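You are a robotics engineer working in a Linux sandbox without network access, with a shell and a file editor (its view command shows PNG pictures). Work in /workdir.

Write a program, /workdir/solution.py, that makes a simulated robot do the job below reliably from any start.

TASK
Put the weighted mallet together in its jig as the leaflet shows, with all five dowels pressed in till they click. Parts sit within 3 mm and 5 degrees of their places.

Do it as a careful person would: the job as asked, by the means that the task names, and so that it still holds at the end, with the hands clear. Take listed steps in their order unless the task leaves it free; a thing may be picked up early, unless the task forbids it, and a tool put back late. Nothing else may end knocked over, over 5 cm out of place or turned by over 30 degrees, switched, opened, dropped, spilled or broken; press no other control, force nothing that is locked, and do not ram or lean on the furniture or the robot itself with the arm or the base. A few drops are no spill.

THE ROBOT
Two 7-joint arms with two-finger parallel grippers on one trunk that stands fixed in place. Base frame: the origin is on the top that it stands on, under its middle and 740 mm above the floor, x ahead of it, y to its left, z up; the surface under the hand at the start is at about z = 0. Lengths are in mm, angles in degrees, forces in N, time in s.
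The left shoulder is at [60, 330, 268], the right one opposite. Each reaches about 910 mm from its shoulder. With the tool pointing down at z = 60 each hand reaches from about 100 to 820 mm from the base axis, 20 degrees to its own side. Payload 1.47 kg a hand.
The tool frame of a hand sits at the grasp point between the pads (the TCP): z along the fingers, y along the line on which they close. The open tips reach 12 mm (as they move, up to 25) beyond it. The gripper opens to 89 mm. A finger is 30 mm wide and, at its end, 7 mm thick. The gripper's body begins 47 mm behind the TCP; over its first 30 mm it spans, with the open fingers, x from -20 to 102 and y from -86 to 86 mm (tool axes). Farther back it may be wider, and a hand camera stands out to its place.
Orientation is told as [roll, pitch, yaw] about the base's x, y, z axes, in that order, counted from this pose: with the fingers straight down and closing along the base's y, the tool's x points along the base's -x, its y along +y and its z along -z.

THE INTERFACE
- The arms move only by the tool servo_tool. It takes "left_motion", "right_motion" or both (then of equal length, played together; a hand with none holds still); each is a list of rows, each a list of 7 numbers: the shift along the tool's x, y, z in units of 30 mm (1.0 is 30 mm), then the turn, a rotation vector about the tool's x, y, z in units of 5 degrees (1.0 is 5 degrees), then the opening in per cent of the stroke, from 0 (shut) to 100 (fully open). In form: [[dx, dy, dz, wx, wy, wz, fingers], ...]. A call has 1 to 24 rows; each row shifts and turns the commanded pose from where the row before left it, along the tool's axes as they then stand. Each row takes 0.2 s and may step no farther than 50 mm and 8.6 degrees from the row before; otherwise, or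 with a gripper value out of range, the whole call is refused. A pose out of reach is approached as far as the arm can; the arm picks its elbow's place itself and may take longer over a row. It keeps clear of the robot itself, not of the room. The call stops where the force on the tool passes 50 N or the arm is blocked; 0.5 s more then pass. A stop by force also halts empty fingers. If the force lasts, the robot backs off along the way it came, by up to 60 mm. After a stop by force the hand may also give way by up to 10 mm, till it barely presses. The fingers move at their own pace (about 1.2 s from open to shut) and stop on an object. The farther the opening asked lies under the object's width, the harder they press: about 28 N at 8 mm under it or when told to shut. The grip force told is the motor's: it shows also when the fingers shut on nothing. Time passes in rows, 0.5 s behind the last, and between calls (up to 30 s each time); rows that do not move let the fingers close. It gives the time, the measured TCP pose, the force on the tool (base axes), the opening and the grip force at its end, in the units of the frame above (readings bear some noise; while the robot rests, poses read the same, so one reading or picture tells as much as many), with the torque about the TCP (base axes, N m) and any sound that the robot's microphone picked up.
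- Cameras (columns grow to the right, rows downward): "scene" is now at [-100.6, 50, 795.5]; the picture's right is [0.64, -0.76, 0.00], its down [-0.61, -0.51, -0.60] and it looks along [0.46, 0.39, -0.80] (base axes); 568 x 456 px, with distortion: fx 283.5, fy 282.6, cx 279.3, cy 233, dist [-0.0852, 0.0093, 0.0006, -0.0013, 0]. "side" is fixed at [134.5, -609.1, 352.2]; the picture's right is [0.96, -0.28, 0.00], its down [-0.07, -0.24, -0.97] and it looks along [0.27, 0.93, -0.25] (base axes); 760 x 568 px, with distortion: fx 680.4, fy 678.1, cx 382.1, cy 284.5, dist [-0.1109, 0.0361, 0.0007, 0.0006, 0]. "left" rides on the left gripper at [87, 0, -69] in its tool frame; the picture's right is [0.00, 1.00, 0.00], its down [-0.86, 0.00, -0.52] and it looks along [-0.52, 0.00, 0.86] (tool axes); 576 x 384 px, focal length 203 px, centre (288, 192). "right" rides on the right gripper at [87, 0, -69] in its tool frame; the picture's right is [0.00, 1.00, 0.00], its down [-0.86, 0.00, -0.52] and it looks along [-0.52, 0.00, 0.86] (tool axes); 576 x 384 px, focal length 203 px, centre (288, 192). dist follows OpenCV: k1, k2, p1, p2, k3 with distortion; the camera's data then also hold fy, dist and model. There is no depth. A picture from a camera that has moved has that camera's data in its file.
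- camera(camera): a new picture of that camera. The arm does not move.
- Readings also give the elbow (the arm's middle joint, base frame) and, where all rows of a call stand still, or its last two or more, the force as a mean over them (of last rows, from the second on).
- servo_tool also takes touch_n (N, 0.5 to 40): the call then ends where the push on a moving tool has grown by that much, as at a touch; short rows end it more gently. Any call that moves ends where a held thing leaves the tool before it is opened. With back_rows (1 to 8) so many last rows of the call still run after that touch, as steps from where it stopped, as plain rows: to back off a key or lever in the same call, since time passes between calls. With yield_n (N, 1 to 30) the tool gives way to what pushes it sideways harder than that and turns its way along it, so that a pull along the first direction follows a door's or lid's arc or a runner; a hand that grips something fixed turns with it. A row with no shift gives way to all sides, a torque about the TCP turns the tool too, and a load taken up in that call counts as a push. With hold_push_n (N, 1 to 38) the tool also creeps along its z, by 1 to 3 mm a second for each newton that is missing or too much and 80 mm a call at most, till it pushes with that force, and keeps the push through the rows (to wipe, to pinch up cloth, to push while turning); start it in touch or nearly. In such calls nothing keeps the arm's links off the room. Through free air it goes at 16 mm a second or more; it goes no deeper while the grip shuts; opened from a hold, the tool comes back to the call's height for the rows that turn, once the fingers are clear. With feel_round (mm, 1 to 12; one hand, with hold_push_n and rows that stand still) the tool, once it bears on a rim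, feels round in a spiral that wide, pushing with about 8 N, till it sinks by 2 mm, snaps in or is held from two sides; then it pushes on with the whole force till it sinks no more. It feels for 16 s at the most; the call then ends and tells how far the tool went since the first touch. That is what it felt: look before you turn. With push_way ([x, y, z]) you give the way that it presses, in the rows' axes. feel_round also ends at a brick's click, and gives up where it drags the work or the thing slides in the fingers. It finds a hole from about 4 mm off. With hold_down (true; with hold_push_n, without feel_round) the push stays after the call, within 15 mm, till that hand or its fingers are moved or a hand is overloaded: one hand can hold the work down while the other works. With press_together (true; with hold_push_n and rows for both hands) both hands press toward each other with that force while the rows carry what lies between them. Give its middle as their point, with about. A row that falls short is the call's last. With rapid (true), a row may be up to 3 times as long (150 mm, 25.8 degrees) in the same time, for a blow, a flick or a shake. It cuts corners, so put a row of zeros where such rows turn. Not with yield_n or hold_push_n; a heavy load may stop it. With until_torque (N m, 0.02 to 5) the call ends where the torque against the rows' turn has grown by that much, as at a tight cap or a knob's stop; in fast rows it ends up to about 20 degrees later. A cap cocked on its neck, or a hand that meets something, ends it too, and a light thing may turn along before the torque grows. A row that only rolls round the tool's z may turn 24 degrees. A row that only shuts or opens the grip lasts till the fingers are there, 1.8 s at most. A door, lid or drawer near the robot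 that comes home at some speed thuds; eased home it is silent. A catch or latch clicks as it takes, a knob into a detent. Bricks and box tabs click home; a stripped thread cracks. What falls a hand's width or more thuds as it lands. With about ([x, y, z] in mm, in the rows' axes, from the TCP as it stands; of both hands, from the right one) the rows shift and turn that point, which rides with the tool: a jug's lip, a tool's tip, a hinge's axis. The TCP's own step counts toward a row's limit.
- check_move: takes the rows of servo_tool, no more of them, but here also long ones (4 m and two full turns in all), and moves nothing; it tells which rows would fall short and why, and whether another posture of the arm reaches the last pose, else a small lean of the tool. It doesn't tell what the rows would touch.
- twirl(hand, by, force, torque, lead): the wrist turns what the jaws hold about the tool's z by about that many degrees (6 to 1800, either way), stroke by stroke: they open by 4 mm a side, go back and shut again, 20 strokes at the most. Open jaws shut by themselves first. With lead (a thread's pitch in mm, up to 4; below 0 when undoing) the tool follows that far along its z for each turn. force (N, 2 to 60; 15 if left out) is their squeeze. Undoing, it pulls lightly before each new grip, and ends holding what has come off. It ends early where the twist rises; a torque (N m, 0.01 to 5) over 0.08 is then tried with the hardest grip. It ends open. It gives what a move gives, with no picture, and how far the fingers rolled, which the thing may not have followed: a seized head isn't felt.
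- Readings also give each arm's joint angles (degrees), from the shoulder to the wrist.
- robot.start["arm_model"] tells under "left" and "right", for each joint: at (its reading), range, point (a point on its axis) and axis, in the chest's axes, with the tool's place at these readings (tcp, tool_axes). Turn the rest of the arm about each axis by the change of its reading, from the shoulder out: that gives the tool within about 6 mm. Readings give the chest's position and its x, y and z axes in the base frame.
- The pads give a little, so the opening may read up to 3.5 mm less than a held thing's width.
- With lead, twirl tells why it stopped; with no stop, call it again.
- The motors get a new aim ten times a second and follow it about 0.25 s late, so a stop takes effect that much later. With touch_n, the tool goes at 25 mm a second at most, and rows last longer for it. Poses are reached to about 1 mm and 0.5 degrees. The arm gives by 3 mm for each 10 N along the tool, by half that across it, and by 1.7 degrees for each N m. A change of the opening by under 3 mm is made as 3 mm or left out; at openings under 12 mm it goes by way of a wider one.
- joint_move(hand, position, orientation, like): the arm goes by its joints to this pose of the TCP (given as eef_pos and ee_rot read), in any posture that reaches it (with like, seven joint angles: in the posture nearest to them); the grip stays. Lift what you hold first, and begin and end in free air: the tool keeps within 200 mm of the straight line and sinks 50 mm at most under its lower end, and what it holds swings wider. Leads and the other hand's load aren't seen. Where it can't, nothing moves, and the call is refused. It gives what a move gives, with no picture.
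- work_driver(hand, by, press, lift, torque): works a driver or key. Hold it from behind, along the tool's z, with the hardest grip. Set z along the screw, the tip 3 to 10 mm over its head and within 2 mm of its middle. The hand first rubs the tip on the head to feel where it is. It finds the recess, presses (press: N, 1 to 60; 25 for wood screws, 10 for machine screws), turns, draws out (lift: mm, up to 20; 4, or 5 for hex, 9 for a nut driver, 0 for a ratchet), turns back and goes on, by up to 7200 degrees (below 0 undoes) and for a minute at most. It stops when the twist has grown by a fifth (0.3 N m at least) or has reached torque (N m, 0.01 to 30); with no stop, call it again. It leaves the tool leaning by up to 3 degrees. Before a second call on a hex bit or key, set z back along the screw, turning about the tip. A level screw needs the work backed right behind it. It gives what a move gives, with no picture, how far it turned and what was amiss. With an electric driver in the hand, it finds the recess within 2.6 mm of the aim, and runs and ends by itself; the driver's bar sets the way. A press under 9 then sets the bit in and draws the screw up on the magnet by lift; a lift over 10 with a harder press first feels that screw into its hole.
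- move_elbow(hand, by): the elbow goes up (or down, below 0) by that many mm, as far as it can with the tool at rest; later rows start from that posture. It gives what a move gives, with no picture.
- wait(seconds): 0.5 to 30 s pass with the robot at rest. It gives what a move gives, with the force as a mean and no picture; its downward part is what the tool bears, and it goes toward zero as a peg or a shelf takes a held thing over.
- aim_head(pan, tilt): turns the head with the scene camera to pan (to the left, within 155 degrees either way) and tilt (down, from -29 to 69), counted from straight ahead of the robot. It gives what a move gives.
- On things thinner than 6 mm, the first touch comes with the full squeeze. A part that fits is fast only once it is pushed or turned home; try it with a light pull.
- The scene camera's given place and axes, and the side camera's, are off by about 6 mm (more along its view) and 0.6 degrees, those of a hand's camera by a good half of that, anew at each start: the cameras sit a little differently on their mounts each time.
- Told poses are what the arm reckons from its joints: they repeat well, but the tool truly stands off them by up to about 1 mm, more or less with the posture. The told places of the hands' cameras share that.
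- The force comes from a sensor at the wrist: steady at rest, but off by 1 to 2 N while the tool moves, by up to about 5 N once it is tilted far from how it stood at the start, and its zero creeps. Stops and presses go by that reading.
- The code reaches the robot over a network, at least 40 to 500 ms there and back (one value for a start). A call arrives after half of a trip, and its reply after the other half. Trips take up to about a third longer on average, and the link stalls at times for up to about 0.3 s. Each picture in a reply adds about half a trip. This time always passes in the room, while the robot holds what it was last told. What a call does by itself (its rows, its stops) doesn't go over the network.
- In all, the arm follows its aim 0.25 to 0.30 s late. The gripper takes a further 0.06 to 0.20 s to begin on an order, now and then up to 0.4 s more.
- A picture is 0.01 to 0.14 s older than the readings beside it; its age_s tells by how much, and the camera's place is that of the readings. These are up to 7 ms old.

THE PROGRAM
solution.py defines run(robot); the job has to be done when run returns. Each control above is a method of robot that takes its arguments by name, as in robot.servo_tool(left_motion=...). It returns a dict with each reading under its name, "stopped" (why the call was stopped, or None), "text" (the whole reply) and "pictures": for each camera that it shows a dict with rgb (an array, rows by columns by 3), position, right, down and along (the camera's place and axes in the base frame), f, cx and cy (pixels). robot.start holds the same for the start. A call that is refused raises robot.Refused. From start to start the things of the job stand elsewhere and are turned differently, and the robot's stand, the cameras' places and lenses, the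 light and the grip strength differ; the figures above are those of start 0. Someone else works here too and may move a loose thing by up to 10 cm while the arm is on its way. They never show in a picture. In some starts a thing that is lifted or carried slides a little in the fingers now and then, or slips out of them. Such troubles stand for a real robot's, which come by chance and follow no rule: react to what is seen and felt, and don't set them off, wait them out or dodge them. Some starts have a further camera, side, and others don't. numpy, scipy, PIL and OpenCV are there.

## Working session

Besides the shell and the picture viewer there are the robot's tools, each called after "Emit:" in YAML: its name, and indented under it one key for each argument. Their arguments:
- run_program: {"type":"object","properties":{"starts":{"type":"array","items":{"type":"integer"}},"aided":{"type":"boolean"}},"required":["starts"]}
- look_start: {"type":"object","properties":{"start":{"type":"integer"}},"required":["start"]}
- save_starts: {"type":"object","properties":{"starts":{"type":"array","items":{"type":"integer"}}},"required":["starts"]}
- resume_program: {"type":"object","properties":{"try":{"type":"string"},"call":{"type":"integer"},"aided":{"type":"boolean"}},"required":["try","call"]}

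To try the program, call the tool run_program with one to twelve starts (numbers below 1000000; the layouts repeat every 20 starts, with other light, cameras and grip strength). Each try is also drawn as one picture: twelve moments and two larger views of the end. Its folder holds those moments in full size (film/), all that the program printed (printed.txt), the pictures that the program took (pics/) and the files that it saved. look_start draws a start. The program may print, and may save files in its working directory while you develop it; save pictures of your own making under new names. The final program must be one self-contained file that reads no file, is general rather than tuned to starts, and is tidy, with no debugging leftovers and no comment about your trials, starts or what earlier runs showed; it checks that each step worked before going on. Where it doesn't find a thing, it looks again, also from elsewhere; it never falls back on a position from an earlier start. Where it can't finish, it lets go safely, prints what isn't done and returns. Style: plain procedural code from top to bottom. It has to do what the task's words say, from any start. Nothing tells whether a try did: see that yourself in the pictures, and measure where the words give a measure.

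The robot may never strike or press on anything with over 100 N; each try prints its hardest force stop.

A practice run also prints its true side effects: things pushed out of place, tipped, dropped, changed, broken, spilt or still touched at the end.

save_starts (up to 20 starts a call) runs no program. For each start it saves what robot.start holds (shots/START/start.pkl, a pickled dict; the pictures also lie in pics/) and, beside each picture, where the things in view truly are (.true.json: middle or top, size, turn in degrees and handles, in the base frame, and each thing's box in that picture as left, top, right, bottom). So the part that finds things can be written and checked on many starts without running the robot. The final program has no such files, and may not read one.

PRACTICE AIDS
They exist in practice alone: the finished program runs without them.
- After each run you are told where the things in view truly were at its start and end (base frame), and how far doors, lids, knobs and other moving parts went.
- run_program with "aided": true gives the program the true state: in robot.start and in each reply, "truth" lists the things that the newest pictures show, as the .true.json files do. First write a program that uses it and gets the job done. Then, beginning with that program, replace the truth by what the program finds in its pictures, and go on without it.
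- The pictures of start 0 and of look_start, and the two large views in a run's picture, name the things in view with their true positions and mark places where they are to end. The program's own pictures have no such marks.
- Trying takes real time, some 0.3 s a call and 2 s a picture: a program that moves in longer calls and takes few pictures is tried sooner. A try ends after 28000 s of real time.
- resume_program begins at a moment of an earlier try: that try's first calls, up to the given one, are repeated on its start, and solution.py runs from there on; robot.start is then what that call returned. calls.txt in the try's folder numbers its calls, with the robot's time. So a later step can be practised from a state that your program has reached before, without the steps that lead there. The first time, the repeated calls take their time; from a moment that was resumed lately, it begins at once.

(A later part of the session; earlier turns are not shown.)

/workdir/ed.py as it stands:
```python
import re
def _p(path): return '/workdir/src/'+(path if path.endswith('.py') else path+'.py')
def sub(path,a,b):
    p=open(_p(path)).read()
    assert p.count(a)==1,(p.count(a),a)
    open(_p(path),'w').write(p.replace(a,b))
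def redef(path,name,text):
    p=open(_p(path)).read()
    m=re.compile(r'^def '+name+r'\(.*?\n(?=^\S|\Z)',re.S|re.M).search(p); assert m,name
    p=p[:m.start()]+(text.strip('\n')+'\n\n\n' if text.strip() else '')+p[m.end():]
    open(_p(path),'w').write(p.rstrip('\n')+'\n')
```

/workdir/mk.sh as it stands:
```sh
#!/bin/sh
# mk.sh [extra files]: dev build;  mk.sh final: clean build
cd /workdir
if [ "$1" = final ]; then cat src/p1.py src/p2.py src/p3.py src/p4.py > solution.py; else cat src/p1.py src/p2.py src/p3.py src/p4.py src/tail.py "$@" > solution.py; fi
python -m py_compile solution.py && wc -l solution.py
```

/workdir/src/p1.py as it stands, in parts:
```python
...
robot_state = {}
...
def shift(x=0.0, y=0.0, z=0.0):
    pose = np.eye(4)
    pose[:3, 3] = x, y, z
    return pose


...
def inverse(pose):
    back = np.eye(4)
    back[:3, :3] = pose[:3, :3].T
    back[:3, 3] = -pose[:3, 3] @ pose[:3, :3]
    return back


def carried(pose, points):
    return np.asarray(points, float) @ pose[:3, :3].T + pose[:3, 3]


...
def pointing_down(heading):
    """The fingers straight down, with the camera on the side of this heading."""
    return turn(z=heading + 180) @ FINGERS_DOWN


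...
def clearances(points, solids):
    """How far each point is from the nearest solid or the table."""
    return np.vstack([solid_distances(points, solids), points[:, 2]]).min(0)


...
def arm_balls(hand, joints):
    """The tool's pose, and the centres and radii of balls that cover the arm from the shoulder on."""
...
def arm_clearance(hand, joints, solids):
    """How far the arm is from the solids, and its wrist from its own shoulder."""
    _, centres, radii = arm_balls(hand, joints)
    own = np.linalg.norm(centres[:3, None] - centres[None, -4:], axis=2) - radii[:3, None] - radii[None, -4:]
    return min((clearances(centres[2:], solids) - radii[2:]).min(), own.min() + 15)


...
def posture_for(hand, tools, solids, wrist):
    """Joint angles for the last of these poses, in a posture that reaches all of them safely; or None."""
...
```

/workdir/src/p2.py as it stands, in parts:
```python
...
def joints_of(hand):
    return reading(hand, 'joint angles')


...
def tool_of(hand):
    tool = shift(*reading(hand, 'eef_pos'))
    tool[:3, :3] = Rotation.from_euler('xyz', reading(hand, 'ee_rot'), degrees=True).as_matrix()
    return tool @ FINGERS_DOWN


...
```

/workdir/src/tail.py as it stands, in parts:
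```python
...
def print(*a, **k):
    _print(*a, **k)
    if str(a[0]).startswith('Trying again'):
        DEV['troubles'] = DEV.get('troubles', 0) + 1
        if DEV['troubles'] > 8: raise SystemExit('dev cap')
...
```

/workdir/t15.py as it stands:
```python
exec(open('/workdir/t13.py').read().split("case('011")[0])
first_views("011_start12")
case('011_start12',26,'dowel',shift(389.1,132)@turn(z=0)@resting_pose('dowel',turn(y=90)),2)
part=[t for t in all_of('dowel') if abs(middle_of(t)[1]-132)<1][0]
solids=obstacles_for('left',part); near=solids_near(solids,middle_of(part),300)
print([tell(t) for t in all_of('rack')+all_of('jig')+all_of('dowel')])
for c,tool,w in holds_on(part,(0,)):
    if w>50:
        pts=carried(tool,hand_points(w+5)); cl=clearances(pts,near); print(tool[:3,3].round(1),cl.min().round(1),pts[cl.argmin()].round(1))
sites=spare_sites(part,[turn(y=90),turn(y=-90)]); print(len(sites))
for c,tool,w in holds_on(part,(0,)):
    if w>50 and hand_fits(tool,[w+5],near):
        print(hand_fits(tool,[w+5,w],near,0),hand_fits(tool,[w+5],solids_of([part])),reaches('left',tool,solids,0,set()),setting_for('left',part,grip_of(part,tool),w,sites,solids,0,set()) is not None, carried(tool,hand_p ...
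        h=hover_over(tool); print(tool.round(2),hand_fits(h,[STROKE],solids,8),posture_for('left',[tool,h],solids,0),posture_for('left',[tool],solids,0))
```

```bash
cd /workdir; cat >> t15.py <<'EOF'
for hd in range(-180,181,30):
    tool=shift(389,142,25)@pointing_down(hd); p=posture_for('left',[tool],solids,0); print(hd,p if p is None else p.round())
print(robot_state['model']['left']['range'], joints_of('right'), tool_of('right')[:3,3])
EOF
python t15.py | tail -22
```

```text
 [  0.    -0.    -1.    24.9 ]
 [  0.     0.     0.     1.  ]] True None None
-180 None
-150 None
-120 None
-90 None
-60 None
-30 None
0 None
30 None
60 None
90 None
120 None
150 None
180 None
[[-175.  175.]
 [-116.  118.]
 [-175.  175.]
 [  -3.  181.]
 [-175.  175.]
 [ -95.  178.]
 [-175.  175.]] [-18.4 -40.2  -0.5 136.2  -0.3  84.1 126.3] [ 320.1 -420.2  320.2]
```

```bash
cd /workdir; cat >> t15.py <<'EOF'
tool,c,r=arm_balls('left',joints_of('left')); print(np.c_[carried(inverse(tool),c).round(),r][-5:])
EOF
python t15.py | tail -5
```

```text
[[-116.  -96. -295.   48.]
 [ -64.  -41. -247.   48.]
 [ -96.   10. -247.   48.]
 [  -0.    0. -150.   45.]
 [  -0.    0.  -90.   45.]]
```

```bash
cd /workdir; python - <<'EOF'
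from ed import *
sub('p1',"(clearances(centres[2:], solids) - radii[2:]).min()","(clearances(centres[2:-1], solids) - radii[2:-1]).min()")
EOF
python t15.py | head -1; (python t2.py 0 1 2 3 4 5 6 7 8 9 > /tmp/a.txt & python t2.py 10 11 12 13 14 15 16 17 18 19 > /tmp/b.txt; wait); cat /tmp/a.txt /tmp/b.txt | grep -v park | cut -c1-200 | tail -n +15
```

```text
011_start12 26 dowel [389.1 132.    5. ] tilt 90.0 head 0/0 -> left wrist 0 at [389. 143.  23.] head 90 tilt 0 w 54+5 to [355. 250.  16.] release 0 stance 90 t 1.0
layout 1
   views 8 11
layout 2
   views 8 11
layout 3
   views 8 12
   weight left final at [175. 201.  39.] head -30 tilt 10 w 20 spare 20 tcp in part [ 1.3 -6.9 38.8] put head 11 ways 2 2 [11, -57, 40, 173, 35, 73, -13] [-17, -1, 0, 135, -1, 55, -5] t 11.2 11.3
layout 4
   views 8 11
   weight left final at [ 82. -61.  39.] head 0 tilt 10 w 20 spare 20 tcp in part [-1.8 -0.  38.8] put head 1 ways 4 2 [98, 25, -25, 110, -154, -53, -121] [50, 48, -55, 90, -141, -75, 167] t 2.4 5.9
   weight left final at [165. -65.  34.] head 0 tilt 0 w 20 spare 20 tcp in part [ 0.   0.  34.1] put head -2 ways 2 1 [94, 27, -25, 105, -165, -50, -118] [45, 36, -25, 89, -163, -59, -167] t 2.1 2.4
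layout 5
   views 8 13
   marked cheek left final at [201. 378.  29.] head -54 tilt 10 w 58.0 spare 20 tcp in part [  0.  -20.4  29.4] put head 90 ways 4 2 [-1, -15, 0, 159, 168, -42, 135] [0, 30, 40, 104, 166, -47, -46] t 
   block left spare [330. 242.   0.] at [  97. -188.   30.] head 70 tilt 0 w 48.0 spare 20 tcp in part [ 0.   0.  29.9] put head -0 ways 3 3 [22, 57, 80, 111, -61, 71, -166] [0, -28, 20, 163, 13, 45, 
   block left final at [ 537. -185.   30.] head -159 tilt 10 w 58.0 spare 12 tcp in part [-0.  -1.1 30.4] put head 90 ways 3 4 [50, 53, 0, 60, -11, 64, -105] [35, 2, 0, 137, 14, 36, 114] t 0.1 3.0
   red cheek left final at [449. 375.  26.] head -90 tilt 10 w 58.0 spare 20 tcp in part [-0.   1.1 26.4] put head 90 ways 4 2 [1, 23, 0, 111, 166, -48, 101] [-3, 28, 40, 107, 167, -46, -49] t 1.4 3.4
layout 6
   views 8 12
   handle left final at [183. 261.  32.] head -90 tilt 0 w 32.0 spare 20 tcp in part [-88.    0.   31.6] put head 180 ways 3 3 [88, -34, -40, 165, 150, -46, 165] [-52, 14, 55, 127, 164, -46, 14] t 0.3
   weight left final at [238. 245.  39.] head -90 tilt 10 w 20 spare 20 tcp in part [-1.5 -0.8 38.8] put head -1 ways 2 2 [51, -47, -20, 173, -26, 61, -38] [-8, 5, 0, 129, -2, 57, -8] t 1.9 2.1
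layout 7
   views 8 12
   GLIDE FAIL [-29. -34. -60. 177. -56.  36. -92.] [137. 528. 109.] [137. 528.  27.]
   block left final at [181. 236.  28.] head -88 tilt 0 w 58.0 spare 20 tcp in part [ 0.   0.  28.1] put head 90 ways 3 4 [121, -50, -55, 167, 133, -58, -160] [-27, 27, 25, 105, 166, -52, -86] t 0.8 1
layout 8
   views 8 12
   marked cheek left final at [163. 475.  29.] head 44 tilt 10 w 58.0 spare 20 tcp in part [ 0.   1.1 29.4] put head 90 ways 1 2 [-69, -47, 20, 174, 14, 62, -20] [7, -1, 0, 140, 15, 41, 86] t 0.6 0.7
layout 9
   views 8 12
layout 10
   views 8 11
   marked cheek left spare [355. 150.  16.] at [181. 458.  28.] head -44 tilt 25 w 58.0 spare 20 tcp in part [-0.  -2.6 28.5] put head -0 ways 5 3 [16, -3, -25, 155, 151, -48, 151] [-13, 46, 55, 100, 
   block left final at [178.  19.  30.] head 24 tilt 10 w 58.0 spare 20 tcp in part [-0.   1.1 30.4] put head 90 ways 1 1 [65, -13, 0, 155, 16, 40, 76] [15, 1, 0, 138, 15, 40, 94] t 0.4 0.5
   weight left final at [334.  50.  41.] head 75 tilt 10 w 20 spare 20 tcp in part [ 0.3  1.7 41.3] put head 4 ways 1 1 [49, 0, 0, 138, -11, 48, 132] [30, 2, 0, 136, -10, 34, 42] t 0.4 0.6
layout 11
   views 8 12
   block left final at [186. 236.  28.] head 16 tilt 0 w 58.0 spare 20 tcp in part [ 0.   0.  28.1] put head 90 ways 3 3 [118, -47, -55, 166, 134, -56, -60] [-27, 26, 25, 105, 166, -52, -86] t 0.7 1.0
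   red cheek left final at [447. 663.  26.] head -50 tilt 10 w 58.0 spare 20 tcp in part [-0.  -1.1 26.4] put head 90 ways 1 1 [-37, 18, 0, 117, -14, 47, -78] [-7, 0, 0, 139, 14, 44, 72] t 0.0 0.3
layout 12
   views 8 12
layout 13
   views 8 13
   marked cheek left final at [247. 363.  29.] head -82 tilt 10 w 58.0 spare 20 tcp in part [-0.   1.1 29.4] put head 90 ways 4 2 [7, -10, 0, 153, 165, -40, 117] [-3, 28, 40, 107, 168, -47, -50] t 1.9
   block left final at [132.  -4.  28.] head 36 tilt 0 w 58.0 spare 20 tcp in part [ 0.   0.  28.1] put head 90 ways 4 2 [111, 18, -40, 122, -164, -45, -83] [47, 25, -25, 107, -167, -51, -74] t 0.4 2.
   weight left final at [ 168. -256.   39.] head 0 tilt 10 w 20 spare 20 tcp in part [ 1.7 -0.2 38.8] put head 7 ways 2 2 [76, 33, 0, 92, 11, 58, 70] [25, 2, 0, 132, 7, 54, 28] t 3.5 3.7
layout 14
   views 8 11
   marked cheek left final at [170. 242.  29.] head 75 tilt 10 w 58.0 spare 20 tcp in part [-0.  22.5 29.4] put head 90 ways 4 2 [86, -17, -25, 160, 160, -45, -27] [10, 35, 25, 94, 154, -62, -45] t 1.
layout 15
   views 8 14
   marked cheek left final at [235. 378.  29.] head -1 tilt 10 w 58.0 spare 20 tcp in part [-0.  -1.1 29.4] put head 90 ways 1 2 [-13, -44, 0, 174, -3, 60, -12] [30, -1, 0, 141, 15, 36, 108] t 0.5 1.7
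   weight left final at [ 149. -103.   34.] head 0 tilt 0 w 20 spare 20 tcp in part [ 0.   0.  34.1] put head -2 ways 3 2 [61, 33, 25, 96, 163, -54, -88] [9, 25, 25, 106, 167, -52, -142] t 2.8 3.1
layout 16
   views 8 11
   marked cheek left final at [237. 403.  29.] head -17 tilt 10 w 58.0 spare 20 tcp in part [ 0.  22.5 29.4] put head 90 ways 1 2 [-17, -42, 0, 173, -7, 57, -30] [18, 2, 0, 137, 15, 39, 96] t 1.2 1.4
   block left final at [151.  -7.  28.] head 90 tilt 0 w 58.0 spare 20 tcp in part [ 0.   0.  28.1] put head 90 ways 3 2 [108, 19, -40, 121, -163, -46, -33] [37, 30, -25, 100, -165, -54, -84] t 0.7 0.
layout 17
   views 8 9
   weight left final at [123. -19.  34.] head 0 tilt 0 w 20 spare 20 tcp in part [ 0.   0.  34.1] put head 9 ways 4 2 [112, 20, -40, 119, -162, -46, -118] [42, 33, -25, 94, -164, -57, -159] t 2.2 3.4
   red cheek left final at [396. 369.  26.] head 86 tilt 10 w 58.0 spare 20 tcp in part [ 0.  22.5 26.4] put head 90 ways 1 2 [-2, -13, 0, 155, -16, 38, 97] [35, 14, 0, 119, -10, 53, 132] t 0.8 0.9
layout 18
   views 8 9
   marked cheek left final at [153. 144.  29.] head 78 tilt 10 w 58.0 spare 20 tcp in part [ 0.  -1.1 29.4] put head 90 ways 4 2 [18, -18, 25, 158, -152, -37, -81] [41, 33, -25, 95, -152, -54, -87] t 
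   weight left spare [355.  46.  16.] at [ 628. -206.   35.] head -15 tilt 25 w 20 spare 20 tcp in part [-4.1 -1.3 35.1] put head 18 ways 3 3 [46, 58, 0, 57, -18, 45, 42] [53, -5, 0, 146, -41, 38, 103
   red cheek left final at [450. 377.  26.] head -107 tilt 10 w 58.0 spare 20 tcp in part [ 0.  -1.1 26.4] put head 90 ways 2 2 [49, 1, -60, 139, 14, 46, -128] [33, 12, 0, 122, -11, 52, 130] t 0.4 0.8
layout 19
   views 8 11
   marked cheek left final at [171. 457.  29.] head -70 tilt 10 w 58.0 spare 20 tcp in part [ 0.  -1.1 29.4] put head 90 ways 4 2 [4, -22, -25, 163, 150, -42, 114] [-18, 31, 40, 103, 167, -50, -65] t 
```

```bash
cd /workdir; ./mk.sh; du -sh runs; df -h /workdir | tail -1
```

```text
1714 solution.py
2.2G	runs
/dev/vda        252G  3.7G   78G   5% /
```

Emit:
run_program:
  starts: [3,4,25,6,10,18]
  aided: true

```text
start 3: the program ran to its end; ended at 704 s after 459 calls; force stops 0; side effects: none; picture: runs/012_start3/film.png
truly, at the start (base frame, mm): marked cheek middle [136.0, 576.0, 9.0], turned 6.0 degrees; mallet handle middle [374.0, 549.0, 11.0], turned -93.0 degrees; red cheek middle [321.0, 681.0, 9.0], turned -101.0 degrees; core block middle [278.0, 67.0, 11.0], turned -166.0 degrees; brass weight middle [169.0, 205.0, 11.0], turned 49.0 degrees; core block middle [464.0, 273.0, 11.0], turned 68.0 degrees; brass weight middle [443.0, 99.0, 11.0], turned -22.0 degrees; dowel middle [258.0, 262.0, 31.0], turned -90.0 degrees; dowel middle [294.0, 218.0, 31.0], turned -90.0 degrees; dowel middle [330.0, 262.0, 31.0], turned -90.0 degrees; dowel middle [366.0, 218.0, 31.0], turned -90.0 degrees; dowel middle [402.0, 262.0, 31.0], turned -90.0 degrees; vice screw middle [326.0, -1.0, 18.0], turned -89.0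 degrees; vice screw middle [326.0, -71.0, 18.0], turned -91.0 degrees; leaflet middle [620.0, 422.0, 133.0], turned -90.0 degrees; vice screw middle [326.0, -136.0, 18.0], turned -88.0 degrees
truly, at the end (base frame, mm): marked cheek middle [415.0, 400.0, 17.0], turned 90.0 degrees; mallet handle middle [321.0, 400.0, 37.0], turned -90.0 degrees; red cheek middle [415.0, 400.0, 57.0], turned -90.0 degrees; core block middle [414.0, 442.0, 37.0], turned -90.0 degrees; brass weight middle [414.0, 442.0, 37.0], turned 54.0 degrees; core block middle [415.0, 360.0, 37.0], turned 90.0 degrees; brass weight middle [415.0, 360.0, 37.0], turned -21.0 degrees; dowel middle [395.0, 441.0, 39.0], turned -84.0 degrees; dowel middle [396.0, 359.0, 39.0], turned -89.0 degrees; dowel middle [415.0, 400.0, 39.0], turned -90.0 degrees; dowel middle [434.0, 441.0, 39.0], turned -90.0 degrees; dowel middle [435.0, 359.0, 38.0], turned -81.0 degrees; leaflet middle [631.0, 417.0, 133.0], turned -87.0 degrees; padauk socket knob middle [315.0, -482.0, 17.0], turned -68.0 degrees; walnut socket knob middle [315.0, -618.0, 17.0], turned -79.0 degrees; leaflet middle [624.0, -310.0, 133.0], turned -90.0 degrees
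[0.4, -0.4, -0.3] weight [416.5, 358.6, 92.2] yaw -0.3 tilt 0.2 | err [0.5, -0.4, 0.2] ttilt 0
    look 56 aim_at [628s]
  grip 0.74 d [0.2, 0.0, -0.2] rot [0.0, 0.3, 0.0] reg [0.3, -0.4, -0.3] weight [416.9, 360.1, 65.9] yaw -0.3 tilt 0.4 | err [0.9, -0.9, -0.1] ttilt 0
    look 57 aim_at [630s]
  grip 0.71 d [0.2, -0.0, -0.2] rot [0.0, 0.1, 0.0] reg [0.2, -0.4, -0.4] weight [416.8, 358.8, 65.9] yaw 0.2 tilt 0.4 | err [0.8, -0.2, 0.9] ttilt 0
    look 58 aim_at [633s]
  grip 0.75 d [0.1, -0.0, -0.1] rot [0.0, 0.2, 0.0] reg [0.3, -0.5, -0.4] weight [416.2, 359.5, 65.7] yaw -0.3 tilt 0.2 | err [1.2, -0.5, 0.7] ttilt 1
  lowered True height 13.9 (release 14, entry 22)
    look 59 inspect [645s]
  inspect 5.4 [0.58, 0.6, 0.62, 0.18, 0.11, 0.21, 0.11] off [0.7, 0.2, 5.4] weight [417.0, 359.7, 41.9] yaw -0.2 tilt 0.0 | err [2.0, -0.3, 4.9] ttilt 0
    servo [417.2, 359.5, 72.4] aim [417.0, 359.7, 65.4] F [-0.3, -0.2, 0.6] gap 0.0  stopped in row 19 (left hand): the force on the tool changed by as muc
  pushed to 10 N: tcp z 72.4 clicks 5
  pressed 10: felt 1.0
    look 60 inspect [667s]
  inspect 0.3 [0.85, 0.55, 0.57, 0.19, 0.1, 0.26, 0.22] off [-0.3, 0.1, 0.3] weight [416.0, 359.5, 36.8] yaw -0.2 tilt 0.0 | err [1.0, -0.5, -0.2] ttilt 0
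STEP ('red cheek', 0, 0) [667s] real 343
    look 61 line_up_over [671s]
  confirm True [0.84, 0.8, 0.36] red cheek [321.9, 681.1, 9.0] yaw 168.9 tilt 0.0 | err [0.9, 0.1, 0.0] dyaw -0.1 ttilt 0
  pick left final head 79 tilt 0 w 58.0+20 tcp [0.0, 0.0, 24.1]
    look 62 aim_at [685s]
  grip 0.89 d [0.1, 0.1, 0.8] rot [0.1, -0.1, 0.1] reg [0.3, 0.0, 0.1] red cheek [416.4, 400.0, 90.2] yaw 179.7 tilt 0.2 | err [0.4, 0.0, 0.2] dyaw -0.3 ttilt 0
    look 63 aim_at [688s]
  grip 0.88 d [0.0, -0.0, 0.0] rot [0.1, -0.0, 0.0] reg [0.0, 0.1, 0.2] red cheek [416.0, 400.1, 82.3] yaw 179.7 tilt 0.3 | err [0.0, 0.1, 0.3] dyaw -0.3 ttilt 0
    servo [416.1, 399.9, 90.0] aim [415.3, 399.5, 69.8] F [-0.7, -0.3, 1.0] gap 58.0  stopped in row 7 (left hand): the force on the tool changed by as much
    servo [415.0, 399.4, 73.1] aim [415.3, 399.5, 90.0] F [-0.1, 0.2, 1.5] gap 58.0  FEEL stopped in row 3 (left hand): it sank and bears again, or is held from
  lowered True height 0.1 (release 0, entry 18)
    look 64 inspect [702s]
  inspect 0.7 [0.78, 0.78, 0.78, 0.4, 0.26, 0.26] off [-0.4, -0.3, 0.7] red cheek [415.6, 399.6, 57.7] yaw -0.2 tilt 0.1 | err [0.6, -0.4, 0.7] dyaw -0.2 ttilt 0
The mallet is put together.
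END [704s] real 365 looks 64

start 4: the program ran to its end; ended at 829 s after 475 calls; force stops 0; side effects: none; picture: runs/012_start4/film.png
truly, at the start (base frame, mm): marked cheek middle [287.0, 393.0, 9.0], turned -144.0 degrees; mallet handle middle [347.0, 280.0, 11.0], turned -86.0 degrees; red cheek middle [442.0, 397.0, 9.0], turned -131.0 degrees; core block middle [246.0, -87.0, 11.0], turned 91.0 degrees; brass weight middle [80.0, -61.0, 11.0], turned 179.0 degrees; core block middle [520.0, -141.0, 11.0], turned -114.0 degrees; brass weight middle [165.0, -65.0, 11.0], turned 107.0 degrees; dowel middle [308.0, 12.0, 31.0], turned -90.0 degrees; dowel middle [344.0, -32.0, 31.0], turned -90.0 degrees; dowel middle [380.0, 12.0, 31.0], turned -90.0 degrees; dowel middle [416.0, -32.0, 31.0], turned -90.0 degrees; dowel middle [452.0, 12.0, 31.0], turned -90.0 degrees; leaflet middle [656.0, 133.0, 133.0], turned -92.0 degrees; vice screw middle [376.0, -251.0, 18.0], turned -89.0 degrees; vice screw middle [376.0, -321.0, 18.0], turned -91.0 degrees
truly, at the end (base frame, mm): marked cheek middle [465.0, 151.0, 17.0], turned -90.0 degrees; mallet handle middle [370.0, 150.0, 37.0], turned -90.0 degrees; red cheek middle [465.0, 150.0, 57.0], turned -90.0 degrees; core block middle [465.0, 192.0, 37.0], turned -89.0 degrees; brass weight middle [465.0, 191.0, 37.0], turned 177.0 degrees; core block middle [465.0, 110.0, 37.0], turned -90.0 degrees; brass weight middle [465.0, 110.0, 37.0], turned 98.0 degrees; dowel middle [445.0, 192.0, 38.0], turned -79.0 degrees; dowel middle [445.0, 110.0, 39.0], turned -80.0 degrees; dowel middle [465.0, 151.0, 39.0], turned -91.0 degrees; dowel middle [484.0, 192.0, 39.0], turned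 -89.0 degrees; dowel middle [484.0, 110.0, 39.0], turned -91.0 degrees; leaflet middle [656.0, 133.0, 133.0], turned -92.0 degrees; vice screw middle [376.0, -386.0, 18.0], turned -88.0 degrees; vice screw middle [376.0, -321.0, 18.0], turned -91.0 degrees; vice screw middle [376.0, -251.0, 18.0], turned -89.0 degrees
34.1]
    jm left [329.0, -12.0, 117.0] like [71.0, 31.0, -28.0, 97.0, -164.0, -56.0, -142.0] got [73.0, 31.0, -30.0, 97.0, -162.0, -56.0, -144.0] 
    jm left [464.0, 111.0, 116.0] like [45.0, 36.0, -25.0, 90.0, -163.0, -58.0, -165.0] got [44.0, 36.0, -23.0, 90.0, -164.0, -58.0, -164.0] 
    look 65 aim_at [744s]
  grip 0.63 d [-0.3, -0.0, 1.1] rot [0.0, 0.0, 0.0] reg [0.1, 0.4, -0.6] weight [464.0, 111.2, 90.6] yaw 1.0 tilt 0.1 | err [-1.0, 1.2, -0.4] ttilt 0
    look 66 aim_at [748s]
  grip 0.63 d [0.1, 0.0, -0.1] rot [-0.0, 0.3, -0.0] reg [-0.0, 0.5, -0.3] weight [464.8, 110.6, 65.4] yaw 0.4 tilt 0.3 | err [-0.2, 0.6, 0.4] ttilt 0
  lowered True height 13.5 (release 14, entry 22)
    look 67 inspect [760s]
  inspect 2.7 [0.6, 0.63, 0.62, 0.21, 0.14, 0.22, 0.15] off [-0.6, 0.3, 2.7] weight [463.9, 111.2, 39.2] yaw 0.8 tilt 0.0 | err [-1.1, 1.2, 2.2] ttilt 0
    jm left [548.0, -63.0, 181.0] like [39.0, 26.0, -15.0, 102.0, -110.0, -25.0, -69.0] got [38.0, 26.0, -15.0, 102.0, -110.0, -25.0, -69.0] 
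    servo [464.3, 110.9, 71.5] aim [463.9, 111.2, 65.4] F [0.2, 0.0, 0.6] gap 0.0  stopped in row 19 (left hand): the force on the tool changed by as muc
  pushed to 10 N: tcp z 71.5 clicks 5
  pressed 10: felt 0.1
    look 68 inspect [790s]
  inspect 0.3 [0.84, 0.54, 0.53, 0.14, 0.13, 0.28, 0.26] off [-0.1, 0.2, 0.3] weight [464.4, 111.1, 36.8] yaw 0.8 tilt 0.1 | err [-0.6, 1.1, -0.2] ttilt 0
STEP ('red cheek', 0, 0) [790s] real 387
    look 69 line_up_over [795s]
  confirm True [0.89, 0.85] red cheek [441.1, 397.1, 9.0] yaw 139.0 tilt 0.0 | err [-0.9, 0.1, -0.0] dyaw 0.0 ttilt 0
  pick left final head 49 tilt 0 w 58.0+20 tcp [0.0, 0.0, 24.1]
    look 70 aim_at [809s]
  grip 0.76 d [-0.2, -0.0, 0.8] rot [0.1, -0.1, -0.4] reg [-0.1, 1.2, -0.1] red cheek [463.6, 151.6, 89.8] yaw -178.8 tilt 0.1 | err [-0.4, 0.6, -0.2] dyaw 0.2 ttilt 0
    look 71 aim_at [813s]
  grip 0.77 d [0.0, 0.0, 0.0] rot [0.1, -0.0, -0.0] reg [-0.1, 1.3, -0.3] red cheek [463.8, 150.7, 81.8] yaw -179.3 tilt 0.2 | err [-1.2, 0.7, -0.2] dyaw 0.7 ttilt 0
    servo [463.8, 150.0, 73.1] aim [464.0, 150.0, 69.5] F [0.2, 0.0, 0.5] gap 58.1  stopped in row 15 (left hand): the force on the tool changed by as muc
  lowered True height 0.2 (release 0, entry 18)
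    look 72 inspect [826s]
  inspect 0.1 [0.73, 0.72, 0.36, 0.31, 0.14, 0.14] off [0.2, -0.1, 0.1] red cheek [464.0, 150.7, 57.1] yaw 0.7 tilt 0.1 | err [-1.0, 0.7, 0.1] dyaw 0.7 ttilt 0
The mallet is put together.
END [829s] real 403 looks 72

start 25: the program crashed; ended at 592 s after 387 calls; force stops 0; side effects: none; picture: runs/012_start25/film.png
truly, at the start (base frame, mm): marked cheek middle [213.0, 362.0, 9.0], turned -54.0 degrees; mallet handle middle [329.0, 242.0, 11.0], turned -93.0 degrees; red cheek middle [449.0, 376.0, 9.0], turned -90.0 degrees; core block middle [98.0, -188.0, 11.0], turned 160.0 degrees; brass weight middle [461.0, -37.0, 11.0], turned 1.0 degrees; core block middle [538.0, -184.0, 11.0], turned -159.0 degrees; brass weight middle [437.0, -109.0, 11.0], turned -121.0 degrees; dowel middle [258.0, -38.0, 31.0], turned -90.0 degrees; dowel middle [294.0, -82.0, 31.0], turned -90.0 degrees; dowel middle [330.0, -38.0, 31.0], turned -90.0 degrees; dowel middle [366.0, -82.0, 31.0], turned -90.0 degrees; dowel middle [402.0, -38.0, 31.0], turned -90.0 degrees; leaflet middle [601.0, 84.0, 133.0], turned -93.0 degrees; vice screw middle [326.0, -301.0, 18.0], turned -89.0 degrees; vice screw middle [326.0, -371.0, 18.0], turned -91.0 degrees; vice screw middle [326.0, -436.0, 18.0], turned -88.0 degrees
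truly, at the end (base frame, mm): marked cheek middle [415.0, 100.0, 17.0], turned 90.0 degrees; mallet handle middle [321.0, 100.0, 37.0], turned -90.0 degrees; red cheek middle [449.0, 376.0, 9.0], turned -90.0 degrees; core block middle [98.0, -188.0, 11.0], turned 160.0 degrees; brass weight middle [461.0, -37.0, 11.0], turned 1.0 degrees; core block middle [538.0, -184.0, 11.0], turned -159.0 degrees; brass weight middle [437.0, -109.0, 11.0], turned -121.0 degrees; dowel middle [395.0, 141.0, 38.0], turned -79.0 degrees; dowel middle [395.0, 59.0, 38.0], turned -79.0 degrees; dowel middle [415.0, 100.0, 39.0], turned -91.0 degrees; dowel middle [434.0, 141.0, 39.0], turned -90.0 degrees; dowel middle [435.0, 59.0, 39.0], turned -117.0 degrees; vice screw middle [326.0, -301.0, 18.0], turned -89.0 degrees; vice screw middle [326.0, -371.0, 18.0], turned -91.0 degrees; vice screw middle [326.0, -436.0, 18.0], turned -88.0 degrees; leaflet middle [624.0, -610.0, 133.0], turned -90.0 degrees
sed: it found no way there; nothing moved [25.0, 29.0, 57.0, 116.0, -35.0, 59.0, 64.0] -> [21.0, 56.0, 80.0, 112.0, -60.0, 70.0, 105.0] [90.0, -184.0, 97.0]
    REFUSED joint_move was refused: it found no way there; nothing moved [24.0, 28.0, 58.0, 116.0, -34.0, 60.0, 63.0] -> [21.0, 56.0, 80.0, 112.0, -60.0, 70.0, -75.0] [90.0, -184.0, 97.0]
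Trying again, as the block does not keep its place.
  seek block [97.8, -186.4, 11.0] yaw 69.7 tilt 0.0 | err [-0.2, 1.6, 0.0] dyaw -0.3 ttilt 0 [590s]
    REFUSED joint_move was refused: it found no way there; nothing moved [24.0, 28.0, 58.0, 116.0, -34.0, 60.0, 63.0] -> [22.0, 36.0, 69.0, 113.0, -41.0, 65.0, -54.0] [137.0, -160.0, 116.0]
    REFUSED joint_move was refused: it found no way there; nothing moved [24.0, 28.0, 58.0, 116.0, -34.0, 60.0, 63.0] -> [22.0, 41.0, 73.0, 108.0, -44.0, 71.0, -89.0] [135.0, -169.0, 134.0]
END [590s] real 321 looks 49
Traceback (most recent call last):
  File "solution.py", line 1705, in run
    _run(robot)
    ~~~~^^^^^^^
  File "solution.py", line 1597, in run
    to_do.remove(do_step([step for step in to_do if step[0] == to_do[0][0]]))
                 ~~~~~~~^^^^^^^^^^^^^^^^^^^^^^^^^^^^^^^^^^^^^^^^^^^^^^^^^^^^
  File "solution.py", line 1630, in g
    r = f(*a, **k)
  File "solution.py", line 1559, in do_step
    seek(part, sites + (empty_rack_holes() if kind == 'dowel' else []))
    ~~~~^^^^^^^^^^^^^^^^^^^^^^^^^^^^^^^^^^^^^^^^^^^^^^^^^^^^^^^^^^^^^^^
  File "solution.py", line 1630, in g
    r = f(*a, **k)
  File "solution.py", line 1105, in seek
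    for score, pose in finds_anyhow(part, views, centre, reach, sites):
                       ~~~~~~~~~~~~^^^^^^^^^^^^^^^^^^^^^^^^^^^^^^^^^^^
  File "solution.py", line 1630, in g
    r = f(*a, **k)
  File "solution.py", line 1092, in finds_anyhow
    guesses = [guess for top in tops for guess in search(kind, marked, shift(*centre[:2], top), stance, reach, 6)]
                                                  ~~~~~~^^^^^^^^^^^^^^^^^^^^^^^^^^^^^^^^^^^^^^^^^^^^^^^^^^^^^^^^^
  File "solution.py", line 848, in search
    matches = best_matches(edges / total, (points[:, :2], normals), spins, pitch, gain, count)
  File "solution.py", line 814, in best_matches
    size = len(field)
TypeError: object of type 'float' has no len()

start 6: the program ran to its end; ended at 699 s after 469 calls; force stops 0; side effects: none; picture: runs/012_start6/film.png
truly, at the start (base frame, mm): marked cheek middle [193.0, 530.0, 9.0], turned 15.0 degrees; mallet handle middle [183.0, 254.0, 11.0], turned 0.0 degrees; red cheek middle [369.0, 561.0, 9.0], turned 12.0 degrees; core block middle [324.0, 72.0, 11.0], turned 101.0 degrees; brass weight middle [247.0, 67.0, 11.0], turned -114.0 degrees; core block middle [438.0, 51.0, 11.0], turned -131.0 degrees; brass weight middle [238.0, 247.0, 11.0], turned 61.0 degrees; dowel middle [308.0, 212.0, 31.0], turned -90.0 degrees; dowel middle [344.0, 168.0, 31.0], turned -90.0 degrees; dowel middle [380.0, 212.0, 31.0], turned -90.0 degrees; dowel middle [416.0, 168.0, 31.0], turned -90.0 degrees; dowel middle [452.0, 212.0, 31.0], turned -90.0 degrees; vice screw middle [376.0, -51.0, 18.0], turned -89.0 degrees; leaflet middle [639.0, 284.0, 133.0], turned -93.0 degrees; vice screw middle [376.0, -121.0, 18.0], turned -91.0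 degrees; vice screw middle [376.0, -186.0, 18.0], turned -88.0 degrees
truly, at the end (base frame, mm): marked cheek middle [465.0, 351.0, 17.0], turned 90.0 degrees; mallet handle middle [371.0, 350.0, 37.0], turned -90.0 degrees; red cheek middle [465.0, 351.0, 57.0], turned 90.0 degrees; core block middle [465.0, 392.0, 37.0], turned -90.0 degrees; brass weight middle [465.0, 310.0, 37.0], turned -116.0 degrees; core block middle [465.0, 310.0, 37.0], turned -89.0 degrees; brass weight middle [465.0, 392.0, 37.0], turned 141.0 degrees; dowel middle [446.0, 392.0, 38.0], turned -78.0 degrees; dowel middle [446.0, 310.0, 39.0], turned -90.0 degrees; dowel middle [465.0, 351.0, 38.0], turned -82.0 degrees; dowel middle [485.0, 392.0, 39.0], turned -90.0 degrees; dowel middle [485.0, 310.0, 38.0], turned -79.0 degrees; leaflet middle [639.0, 284.0, 133.0], turned -93.0 degrees; padauk socket knob middle [365.0, -532.0, 17.0], turned -68.0 degrees; vice screw middle [376.0, -186.0, 18.0], turned -88.0 degrees; walnut socket knob middle [365.0, -668.0, 17.0], turned -79.0 degrees
[624s]
  grip 0.64 d [0.2, 0.0, -0.2] rot [-0.0, -0.0, 0.0] reg [0.0, 0.2, -0.3] weight [464.8, 310.6, 65.5] yaw 0.5 tilt 0.1 | err [-0.2, -0.4, 0.5] ttilt 0
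    look 61 aim_at [626s]
  grip 0.63 d [0.2, 0.0, -0.1] rot [-0.0, 0.1, -0.0] reg [0.2, 0.1, -0.2] weight [464.2, 311.3, 65.4] yaw 0.5 tilt 0.4 | err [0.2, 0.3, 0.4] ttilt 0
    look 62 aim_at [629s]
  grip 0.61 d [0.1, -0.0, -0.1] rot [-0.0, 0.0, -0.0] reg [-0.0, 0.2, -0.3] weight [463.9, 310.1, 66.1] yaw 1.0 tilt 0.2 | err [-0.1, 0.1, 1.1] ttilt 0
  lowered True height 14.2 (release 14, entry 22)
    look 63 inspect [641s]
  inspect 2.7 [0.59, 0.6, 0.61, 0.18, 0.14, 0.22, 0.11] off [-0.5, -0.2, 2.7] weight [463.7, 310.5, 39.2] yaw 0.6 tilt 0.0 | err [-0.3, 0.5, 2.2] ttilt 0
    servo [463.4, 310.3, 72.5] aim [463.7, 310.5, 65.4] F [-0.1, -0.2, 1.1] gap 0.0  stopped in row 19 (left hand): the force on the tool changed by as muc
  pushed to 10 N: tcp z 72.5 clicks 5
  pressed 10: felt 1.1
    look 64 inspect [662s]
  inspect 0.6 [0.84, 0.84, 0.57, 0.12, 0.11, 0.26, 0.23] off [-0.0, -0.1, 0.6] weight [464.2, 310.6, 37.1] yaw 0.6 tilt 0.0 | err [-0.8, 0.6, 0.1] ttilt 0
STEP ('red cheek', 0, 0) [662s] real 356
    jm left [367.0, 562.0, 97.0] like [-37.0, -3.0, 0.0, 145.0, -0.0, 38.0, -25.0] got [-28.0, -3.0, -9.0, 145.0, -1.0, 39.0, -25.0] 
    look 65 line_up_over [667s]
  confirm True [0.87, 0.83, 0.34] red cheek [367.4, 560.9, 9.0] yaw 101.7 tilt 0.0 | err [-1.6, -0.1, 0.0] dyaw -0.3 ttilt 0
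  pick left final head 12 tilt 0 w 58.0+20 tcp [0.0, 0.0, 24.1]
    jm left [464.0, 351.0, 106.0] like [-3.0, -1.0, 0.0, 140.0, -0.0, 41.0, 88.0] got [-14.0, -1.0, 11.0, 140.0, 0.0, 41.0, 87.0] 
    look 66 aim_at [681s]
  grip 0.84 d [0.4, -0.0, -0.1] rot [0.1, 0.0, -0.3] reg [-0.2, 0.8, -0.3] red cheek [463.9, 351.9, 90.7] yaw -179.1 tilt 0.3 | err [-0.1, 0.9, 0.7] dyaw -0.1 ttilt 0
    look 67 aim_at [684s]
  grip 0.87 d [0.0, -0.0, -0.0] rot [0.1, 0.0, 0.0] reg [-0.2, 0.5, -0.1] red cheek [463.7, 350.2, 81.9] yaw -179.6 tilt 0.4 | err [-0.3, 0.2, -0.1] dyaw 0.4 ttilt 1
    servo [465.1, 350.1, 72.8] aim [464.8, 349.8, 68.7] F [-0.1, 0.0, 1.2] gap 58.0  stopped in row 15 (left hand): the force on the tool changed by as muc
  lowered True height 0.8 (release 0, entry 18)
    look 68 inspect [697s]
  inspect 0.9 [0.79, 0.8, 0.79, 0.32, 0.18, 0.19] off [0.4, 0.2, 0.9] red cheek [464.6, 350.9, 57.9] yaw 0.6 tilt 0.1 | err [-0.4, -0.1, 0.9] dyaw 0.6 ttilt 0
The mallet is put together.
END [699s] real 373 looks 68

start 10: the program ran to its end; ended at 803 s after 503 calls; force stops 0; side effects: none; picture: runs/012_start10/film.png
truly, at the start (base frame, mm): marked cheek middle [179.0, 460.0, 9.0], turned 136.0 degrees; mallet handle middle [337.0, 290.0, 11.0], turned -96.0 degrees; red cheek middle [422.0, 415.0, 9.0], turned 172.0 degrees; core block middle [177.0, 19.0, 11.0], turned -156.0 degrees; brass weight middle [255.0, -14.0, 11.0], turned -154.0 degrees; core block middle [399.0, -130.0, 11.0], turned -163.0 degrees; brass weight middle [334.0, 52.0, 11.0], turned 176.0 degrees; dowel middle [308.0, 12.0, 31.0], turned -90.0 degrees; dowel middle [344.0, -32.0, 31.0], turned -90.0 degrees; dowel middle [380.0, 12.0, 31.0], turned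 -90.0 degrees; dowel middle [416.0, -32.0, 31.0], turned -90.0 degrees; dowel middle [452.0, 12.0, 31.0], turned -90.0 degrees; leaflet middle [658.0, 231.0, 133.0], turned -86.0 degrees; vice screw middle [376.0, -251.0, 18.0], turned -89.0 degrees
truly, at the end (base frame, mm): marked cheek middle [464.0, 150.0, 17.0], turned -90.0 degrees; mallet handle middle [370.0, 150.0, 37.0], turned -90.0 degrees; red cheek middle [464.0, 150.0, 57.0], turned -90.0 degrees; core block middle [465.0, 191.0, 37.0], turned -90.0 degrees; brass weight middle [465.0, 191.0, 37.0], turned -150.0 degrees; core block middle [464.0, 108.0, 37.0], turned -91.0 degrees; brass weight middle [464.0, 108.0, 37.0], turned 101.0 degrees; dowel middle [445.0, 191.0, 39.0], turned -80.0 degrees; dowel middle [445.0, 109.0, 39.0], turned -85.0 degrees; dowel middle [464.0, 150.0, 39.0], turned -79.0 degrees; dowel middle [484.0, 191.0, 39.0], turned -88.0 degrees; dowel middle [484.0, 109.0, 39.0], turned -94.0 degrees; leaflet middle [658.0, 231.0, 133.0], turned -86.0 degrees; vice screw middle [376.0, -386.0, 18.0], turned -88.0 degrees; vice screw middle [376.0, -321.0, 18.0], turned -91.0 degrees; vice screw middle [376.0, -251.0, 18.0], turned -89.0 degrees
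 0.0 | err [0.8, 0.2, -0.5] ttilt 0
  pick left final head 75 tilt 10 w 20+20 tcp [-0.5, -1.7, 41.3]
    look 63 aim_at [721s]
  grip 0.63 d [0.4, 0.1, 0.2] rot [-0.0, 0.5, 0.0] reg [0.5, 0.3, 0.5] weight [465.2, 108.7, 92.6] yaw -75.1 tilt 0.4 | err [0.2, 0.7, -0.4] ttilt 0
    look 64 aim_at [724s]
  grip 0.56 d [0.2, 0.1, 0.0] rot [-0.0, 0.5, 0.0] reg [0.4, 0.3, 0.2] weight [465.5, 107.9, 66.1] yaw -75.6 tilt 0.6 | err [0.5, 0.9, 0.1] ttilt 1
    look 65 aim_at [727s]
  grip 0.58 d [0.1, 0.0, -0.1] rot [-0.0, 0.3, 0.0] reg [0.4, 0.3, 0.5] weight [464.6, 108.5, 65.5] yaw -74.8 tilt 0.6 | err [0.6, 0.5, 0.5] ttilt 1
  lowered True height 14.2 (release 14, entry 22)
    look 66 inspect [738s]
  inspect 3.1 [0.42, 0.44, 0.44, 0.42, 0.11, 0.16, 0.14] off [-0.8, -0.1, 3.1] weight [463.8, 108.3, 39.6] yaw -0.2 tilt 0.0 | err [0.8, 1.3, 2.6] ttilt 0
    servo [464.6, 108.1, 72.7] aim [463.8, 108.3, 65.4] F [-0.6, 0.0, 0.1] gap 0.0  stopped in row 19 (left hand): the force on the tool changed by as muc
  pushed to 10 N: tcp z 72.7 clicks 5
  pressed 10: felt 1.3
    look 67 inspect [760s]
  inspect 0.7 [0.84, 0.83, 0.54, 0.14, 0.11, 0.26, 0.21] off [0.1, -0.1, 0.7] weight [464.7, 108.2, 37.2] yaw -0.2 tilt 0.0 | err [0.7, 1.2, 0.2] ttilt 0
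STEP ('red cheek', 0, 0) [760s] real 397
    look 68 line_up_over [766s]
  confirm True [0.93, 0.89, 0.34] red cheek [422.5, 416.0, 9.0] yaw 82.3 tilt 0.0 | err [0.5, 1.0, 0.0] dyaw 0.3 ttilt 0
  pick left final head -8 tilt 0 w 58.0+20 tcp [0.0, 0.0, 24.1]
    look 69 aim_at [780s]
  grip 0.82 d [-0.2, 0.2, 0.3] rot [0.1, -0.0, 0.0] reg [0.1, 0.2, -0.3] red cheek [466.2, 149.5, 90.2] yaw 179.8 tilt 0.0 | err [1.2, 0.5, 0.2] dyaw -0.2 ttilt 0
    look 70 aim_at [784s]
  grip 0.80 d [0.0, 0.0, 0.0] rot [0.0, -0.0, 0.0] reg [-0.2, 0.3, -0.5] red cheek [466.5, 149.4, 82.4] yaw 179.8 tilt 0.0 | err [1.5, 0.4, 0.4] dyaw -0.2 ttilt 0
    servo [466.7, 149.9, 90.5] aim [466.0, 150.0, 69.1] F [-0.5, 0.1, 0.1] gap 58.1  stopped in row 7 (left hand): the force on the tool changed by as much
    servo [464.6, 150.5, 72.4] aim [466.0, 150.0, 90.5] F [-1.2, 0.5, 1.2] gap 58.1  FEEL stopped in row 3 (left hand): it sank and bears again, or is held from
  lowered True height -0.0 (release 0, entry 18)
    look 71 inspect [800s]
  inspect 0.5 [0.73, 0.73, 0.35, 0.3, 0.36, 0.19] off [-1.2, 0.7, 0.5] red cheek [465.0, 150.3, 57.5] yaw -0.0 tilt 0.1 | err [1.0, 0.3, 0.5] dyaw -0.0 ttilt 0
The mallet is put together.
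END [803s] real 421 looks 71

start 18: the program ran to its end; ended at 1917 s after 1418 calls; force stops 0; side effects: none; picture: runs/012_start18/film.png
truly, at the start (base frame, mm): marked cheek middle [153.0, 143.0, 9.0], turned -102.0 degrees; mallet handle middle [377.0, 252.0, 11.0], turned -95.0 degrees; red cheek middle [450.0, 376.0, 9.0], turned -107.0 degrees; core block middle [155.0, -202.0, 11.0], turned -126.0 degrees; brass weight middle [210.0, -118.0, 11.0], turned -36.0 degrees; core block middle [457.0, -201.0, 11.0], turned 72.0 degrees; brass weight middle [632.0, -207.0, 11.0], turned -33.0 degrees; dowel middle [308.0, -38.0, 31.0], turned -90.0 degrees; dowel middle [344.0, -82.0, 31.0], turned -90.0 degrees; dowel middle [380.0, -38.0, 31.0], turned -90.0 degrees; dowel middle [416.0, -82.0, 31.0], turned -90.0 degrees; dowel middle [452.0, -38.0, 31.0], turned -90.0 degrees; vice screw middle [376.0, -301.0, 18.0], turned -89.0 degrees; vice screw middle [376.0, -371.0, 18.0], turned -91.0 degrees; vice screw middle [376.0, -436.0, 18.0], turned -88.0 degrees; leaflet middle [659.0, 134.0, 133.0], turned -96.0 degrees
truly, at the end (base frame, mm): marked cheek middle [464.0, 100.0, 17.0], turned -90.0 degrees; mallet handle middle [370.0, 99.0, 37.0], turned -90.0 degrees; red cheek middle [450.0, 376.0, 9.0], turned -107.0 degrees; core block middle [155.0, -202.0, 11.0], turned -126.0 degrees; brass weight middle [210.0, -118.0, 11.0], turned -36.0 degrees; core block middle [457.0, -201.0, 11.0], turned 72.0 degrees; brass weight middle [632.0, -207.0, 11.0], turned -33.0 degrees; dowel middle [445.0, 141.0, 39.0], turned -90.0 degrees; dowel middle [445.0, 59.0, 39.0], turned -90.0 degrees; dowel middle [465.0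, 100.0, 39.0], turned -89.0 degrees; dowel middle [484.0, 141.0, 38.0], turned -80.0 degrees; dowel middle [484.0, 59.0, 39.0], turned -89.0 degrees; vice screw middle [376.0, -301.0, 18.0], turned -89.0 degrees; vice screw middle [376.0, -371.0, 18.0], turned -91.0 degrees; vice screw middle [376.0, -436.0, 18.0], turned -88.0 degrees
192.7, 36.4] yaw 139.8 tilt 103.8 | err [14.5, 9.3, 25.4] dyaw -4.2 ttilt 0
  anyhow 24 0.23 (1 views) block [138.4, -219.7, 24.0] yaw 144.2 tilt 90.0 | err [-16.6, -17.7, 13.0] dyaw 0.2 ttilt 0
    look 185 look_at [1809s]
    look 186 look_at [1812s]
    look 187 look_at [1816s]
    look 188 look_at [1821s]
    look 189 look_at [1825s]
    look 190 look_at [1829s]
    look 191 look_at [1833s]
  anyhow 430 0.38 (13 views) block [292.6, 26.0, 44.3] yaw 66.5 tilt 83.3 | err [137.6, 228.0, 33.3] dyaw -77.5 ttilt 0
  anyhow 430 0.28 (13 views) block [295.5, 84.5, 68.0] yaw 180.0 tilt 74.8 | err [140.5, 286.5, 57.0] dyaw 36.0 ttilt 0
    look 192 look_at [1867s]
    look 193 look_at [1870s]
    look 194 look_at [1874s]
  anyhow 24 0.14 (3 views) block [316.4, 58.6, 40.0] yaw 179.9 tilt 90.0 | err [-140.6, 259.6, 29.0] dyaw 17.9 ttilt 0
  anyhow 24 0.13 (3 views) block [320.2, 77.0, 44.0] yaw 0.4 tilt 90.0 | err [-136.8, 278.0, 33.0] dyaw 18.4 ttilt 0
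    look 195 look_at [1882s]
    look 196 look_at [1885s]
    look 197 look_at [1889s]
  anyhow 24 0.19 (3 views) block [323.3, 94.6, 72.0] yaw -178.6 tilt 90.0 | err [-133.7, 295.6, 61.0] dyaw 19.4 ttilt 0
  anyhow 24 0.18 (3 views) block [292.4, 115.7, 72.0] yaw 0.6 tilt 90.0 | err [137.4, 317.7, 61.0] dyaw 36.6 ttilt 0
  seek found block [169.5, -192.7, 36.4] yaw 139.8 tilt 103.8 | err [14.5, 9.3, 25.4] dyaw -4.2 ttilt 0
  planning took 10
    jm left [182.0, -189.0, 145.0] like [57.0, 19.0, 0.0, 121.0, 75.0, 63.0, 64.0] got [54.0, 19.0, 3.0, 121.0, 75.0, 63.0, 64.0] 
    look 198 line_up_over [1908s]
  confirm True [0.88, 0.26, 0.19] block [155.5, -202.0, 11.0] yaw 144.1 tilt 0.0 | err [0.5, -0.0, 0.0] dyaw 0.1 ttilt 0
    REFUSED joint_move was refused: it found no way there; nothing moved [68.0, 21.0, -0.0, 116.0, 38.0, 55.0, 98.0] -> [80.0, 22.0, 0.0, 110.0, -0.0, 47.0, 134.0] [155.0, -202.0, 97.0]
    REFUSED joint_move was refused: it found no way there; nothing moved [68.0, 19.0, -0.0, 115.0, 37.0, 58.0, 100.0] -> [79.0, 21.0, 0.0, 112.0, -0.0, 47.0, 133.0] [160.0, -196.0, 97.0]
    REFUSED joint_move was refused: it found no way there; nothing moved [68.0, 19.0, -0.0, 115.0, 37.0, 58.0, 100.0] -> [80.0, 23.0, 0.0, 109.0, -0.0, 48.0, 135.0] [151.0, -208.0, 97.0]
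    look 199 line_up_over [1917s]
  confirm True [0.87, 0.83] block [155.0, -202.5, 11.0] yaw 144.3 tilt 0.0 | err [0.0, -0.5, 0.0] dyaw 0.3 ttilt 0
Trying again, as the block does not keep its place.
STOP dev cap
END [1917s] real 1472 looks 199
```

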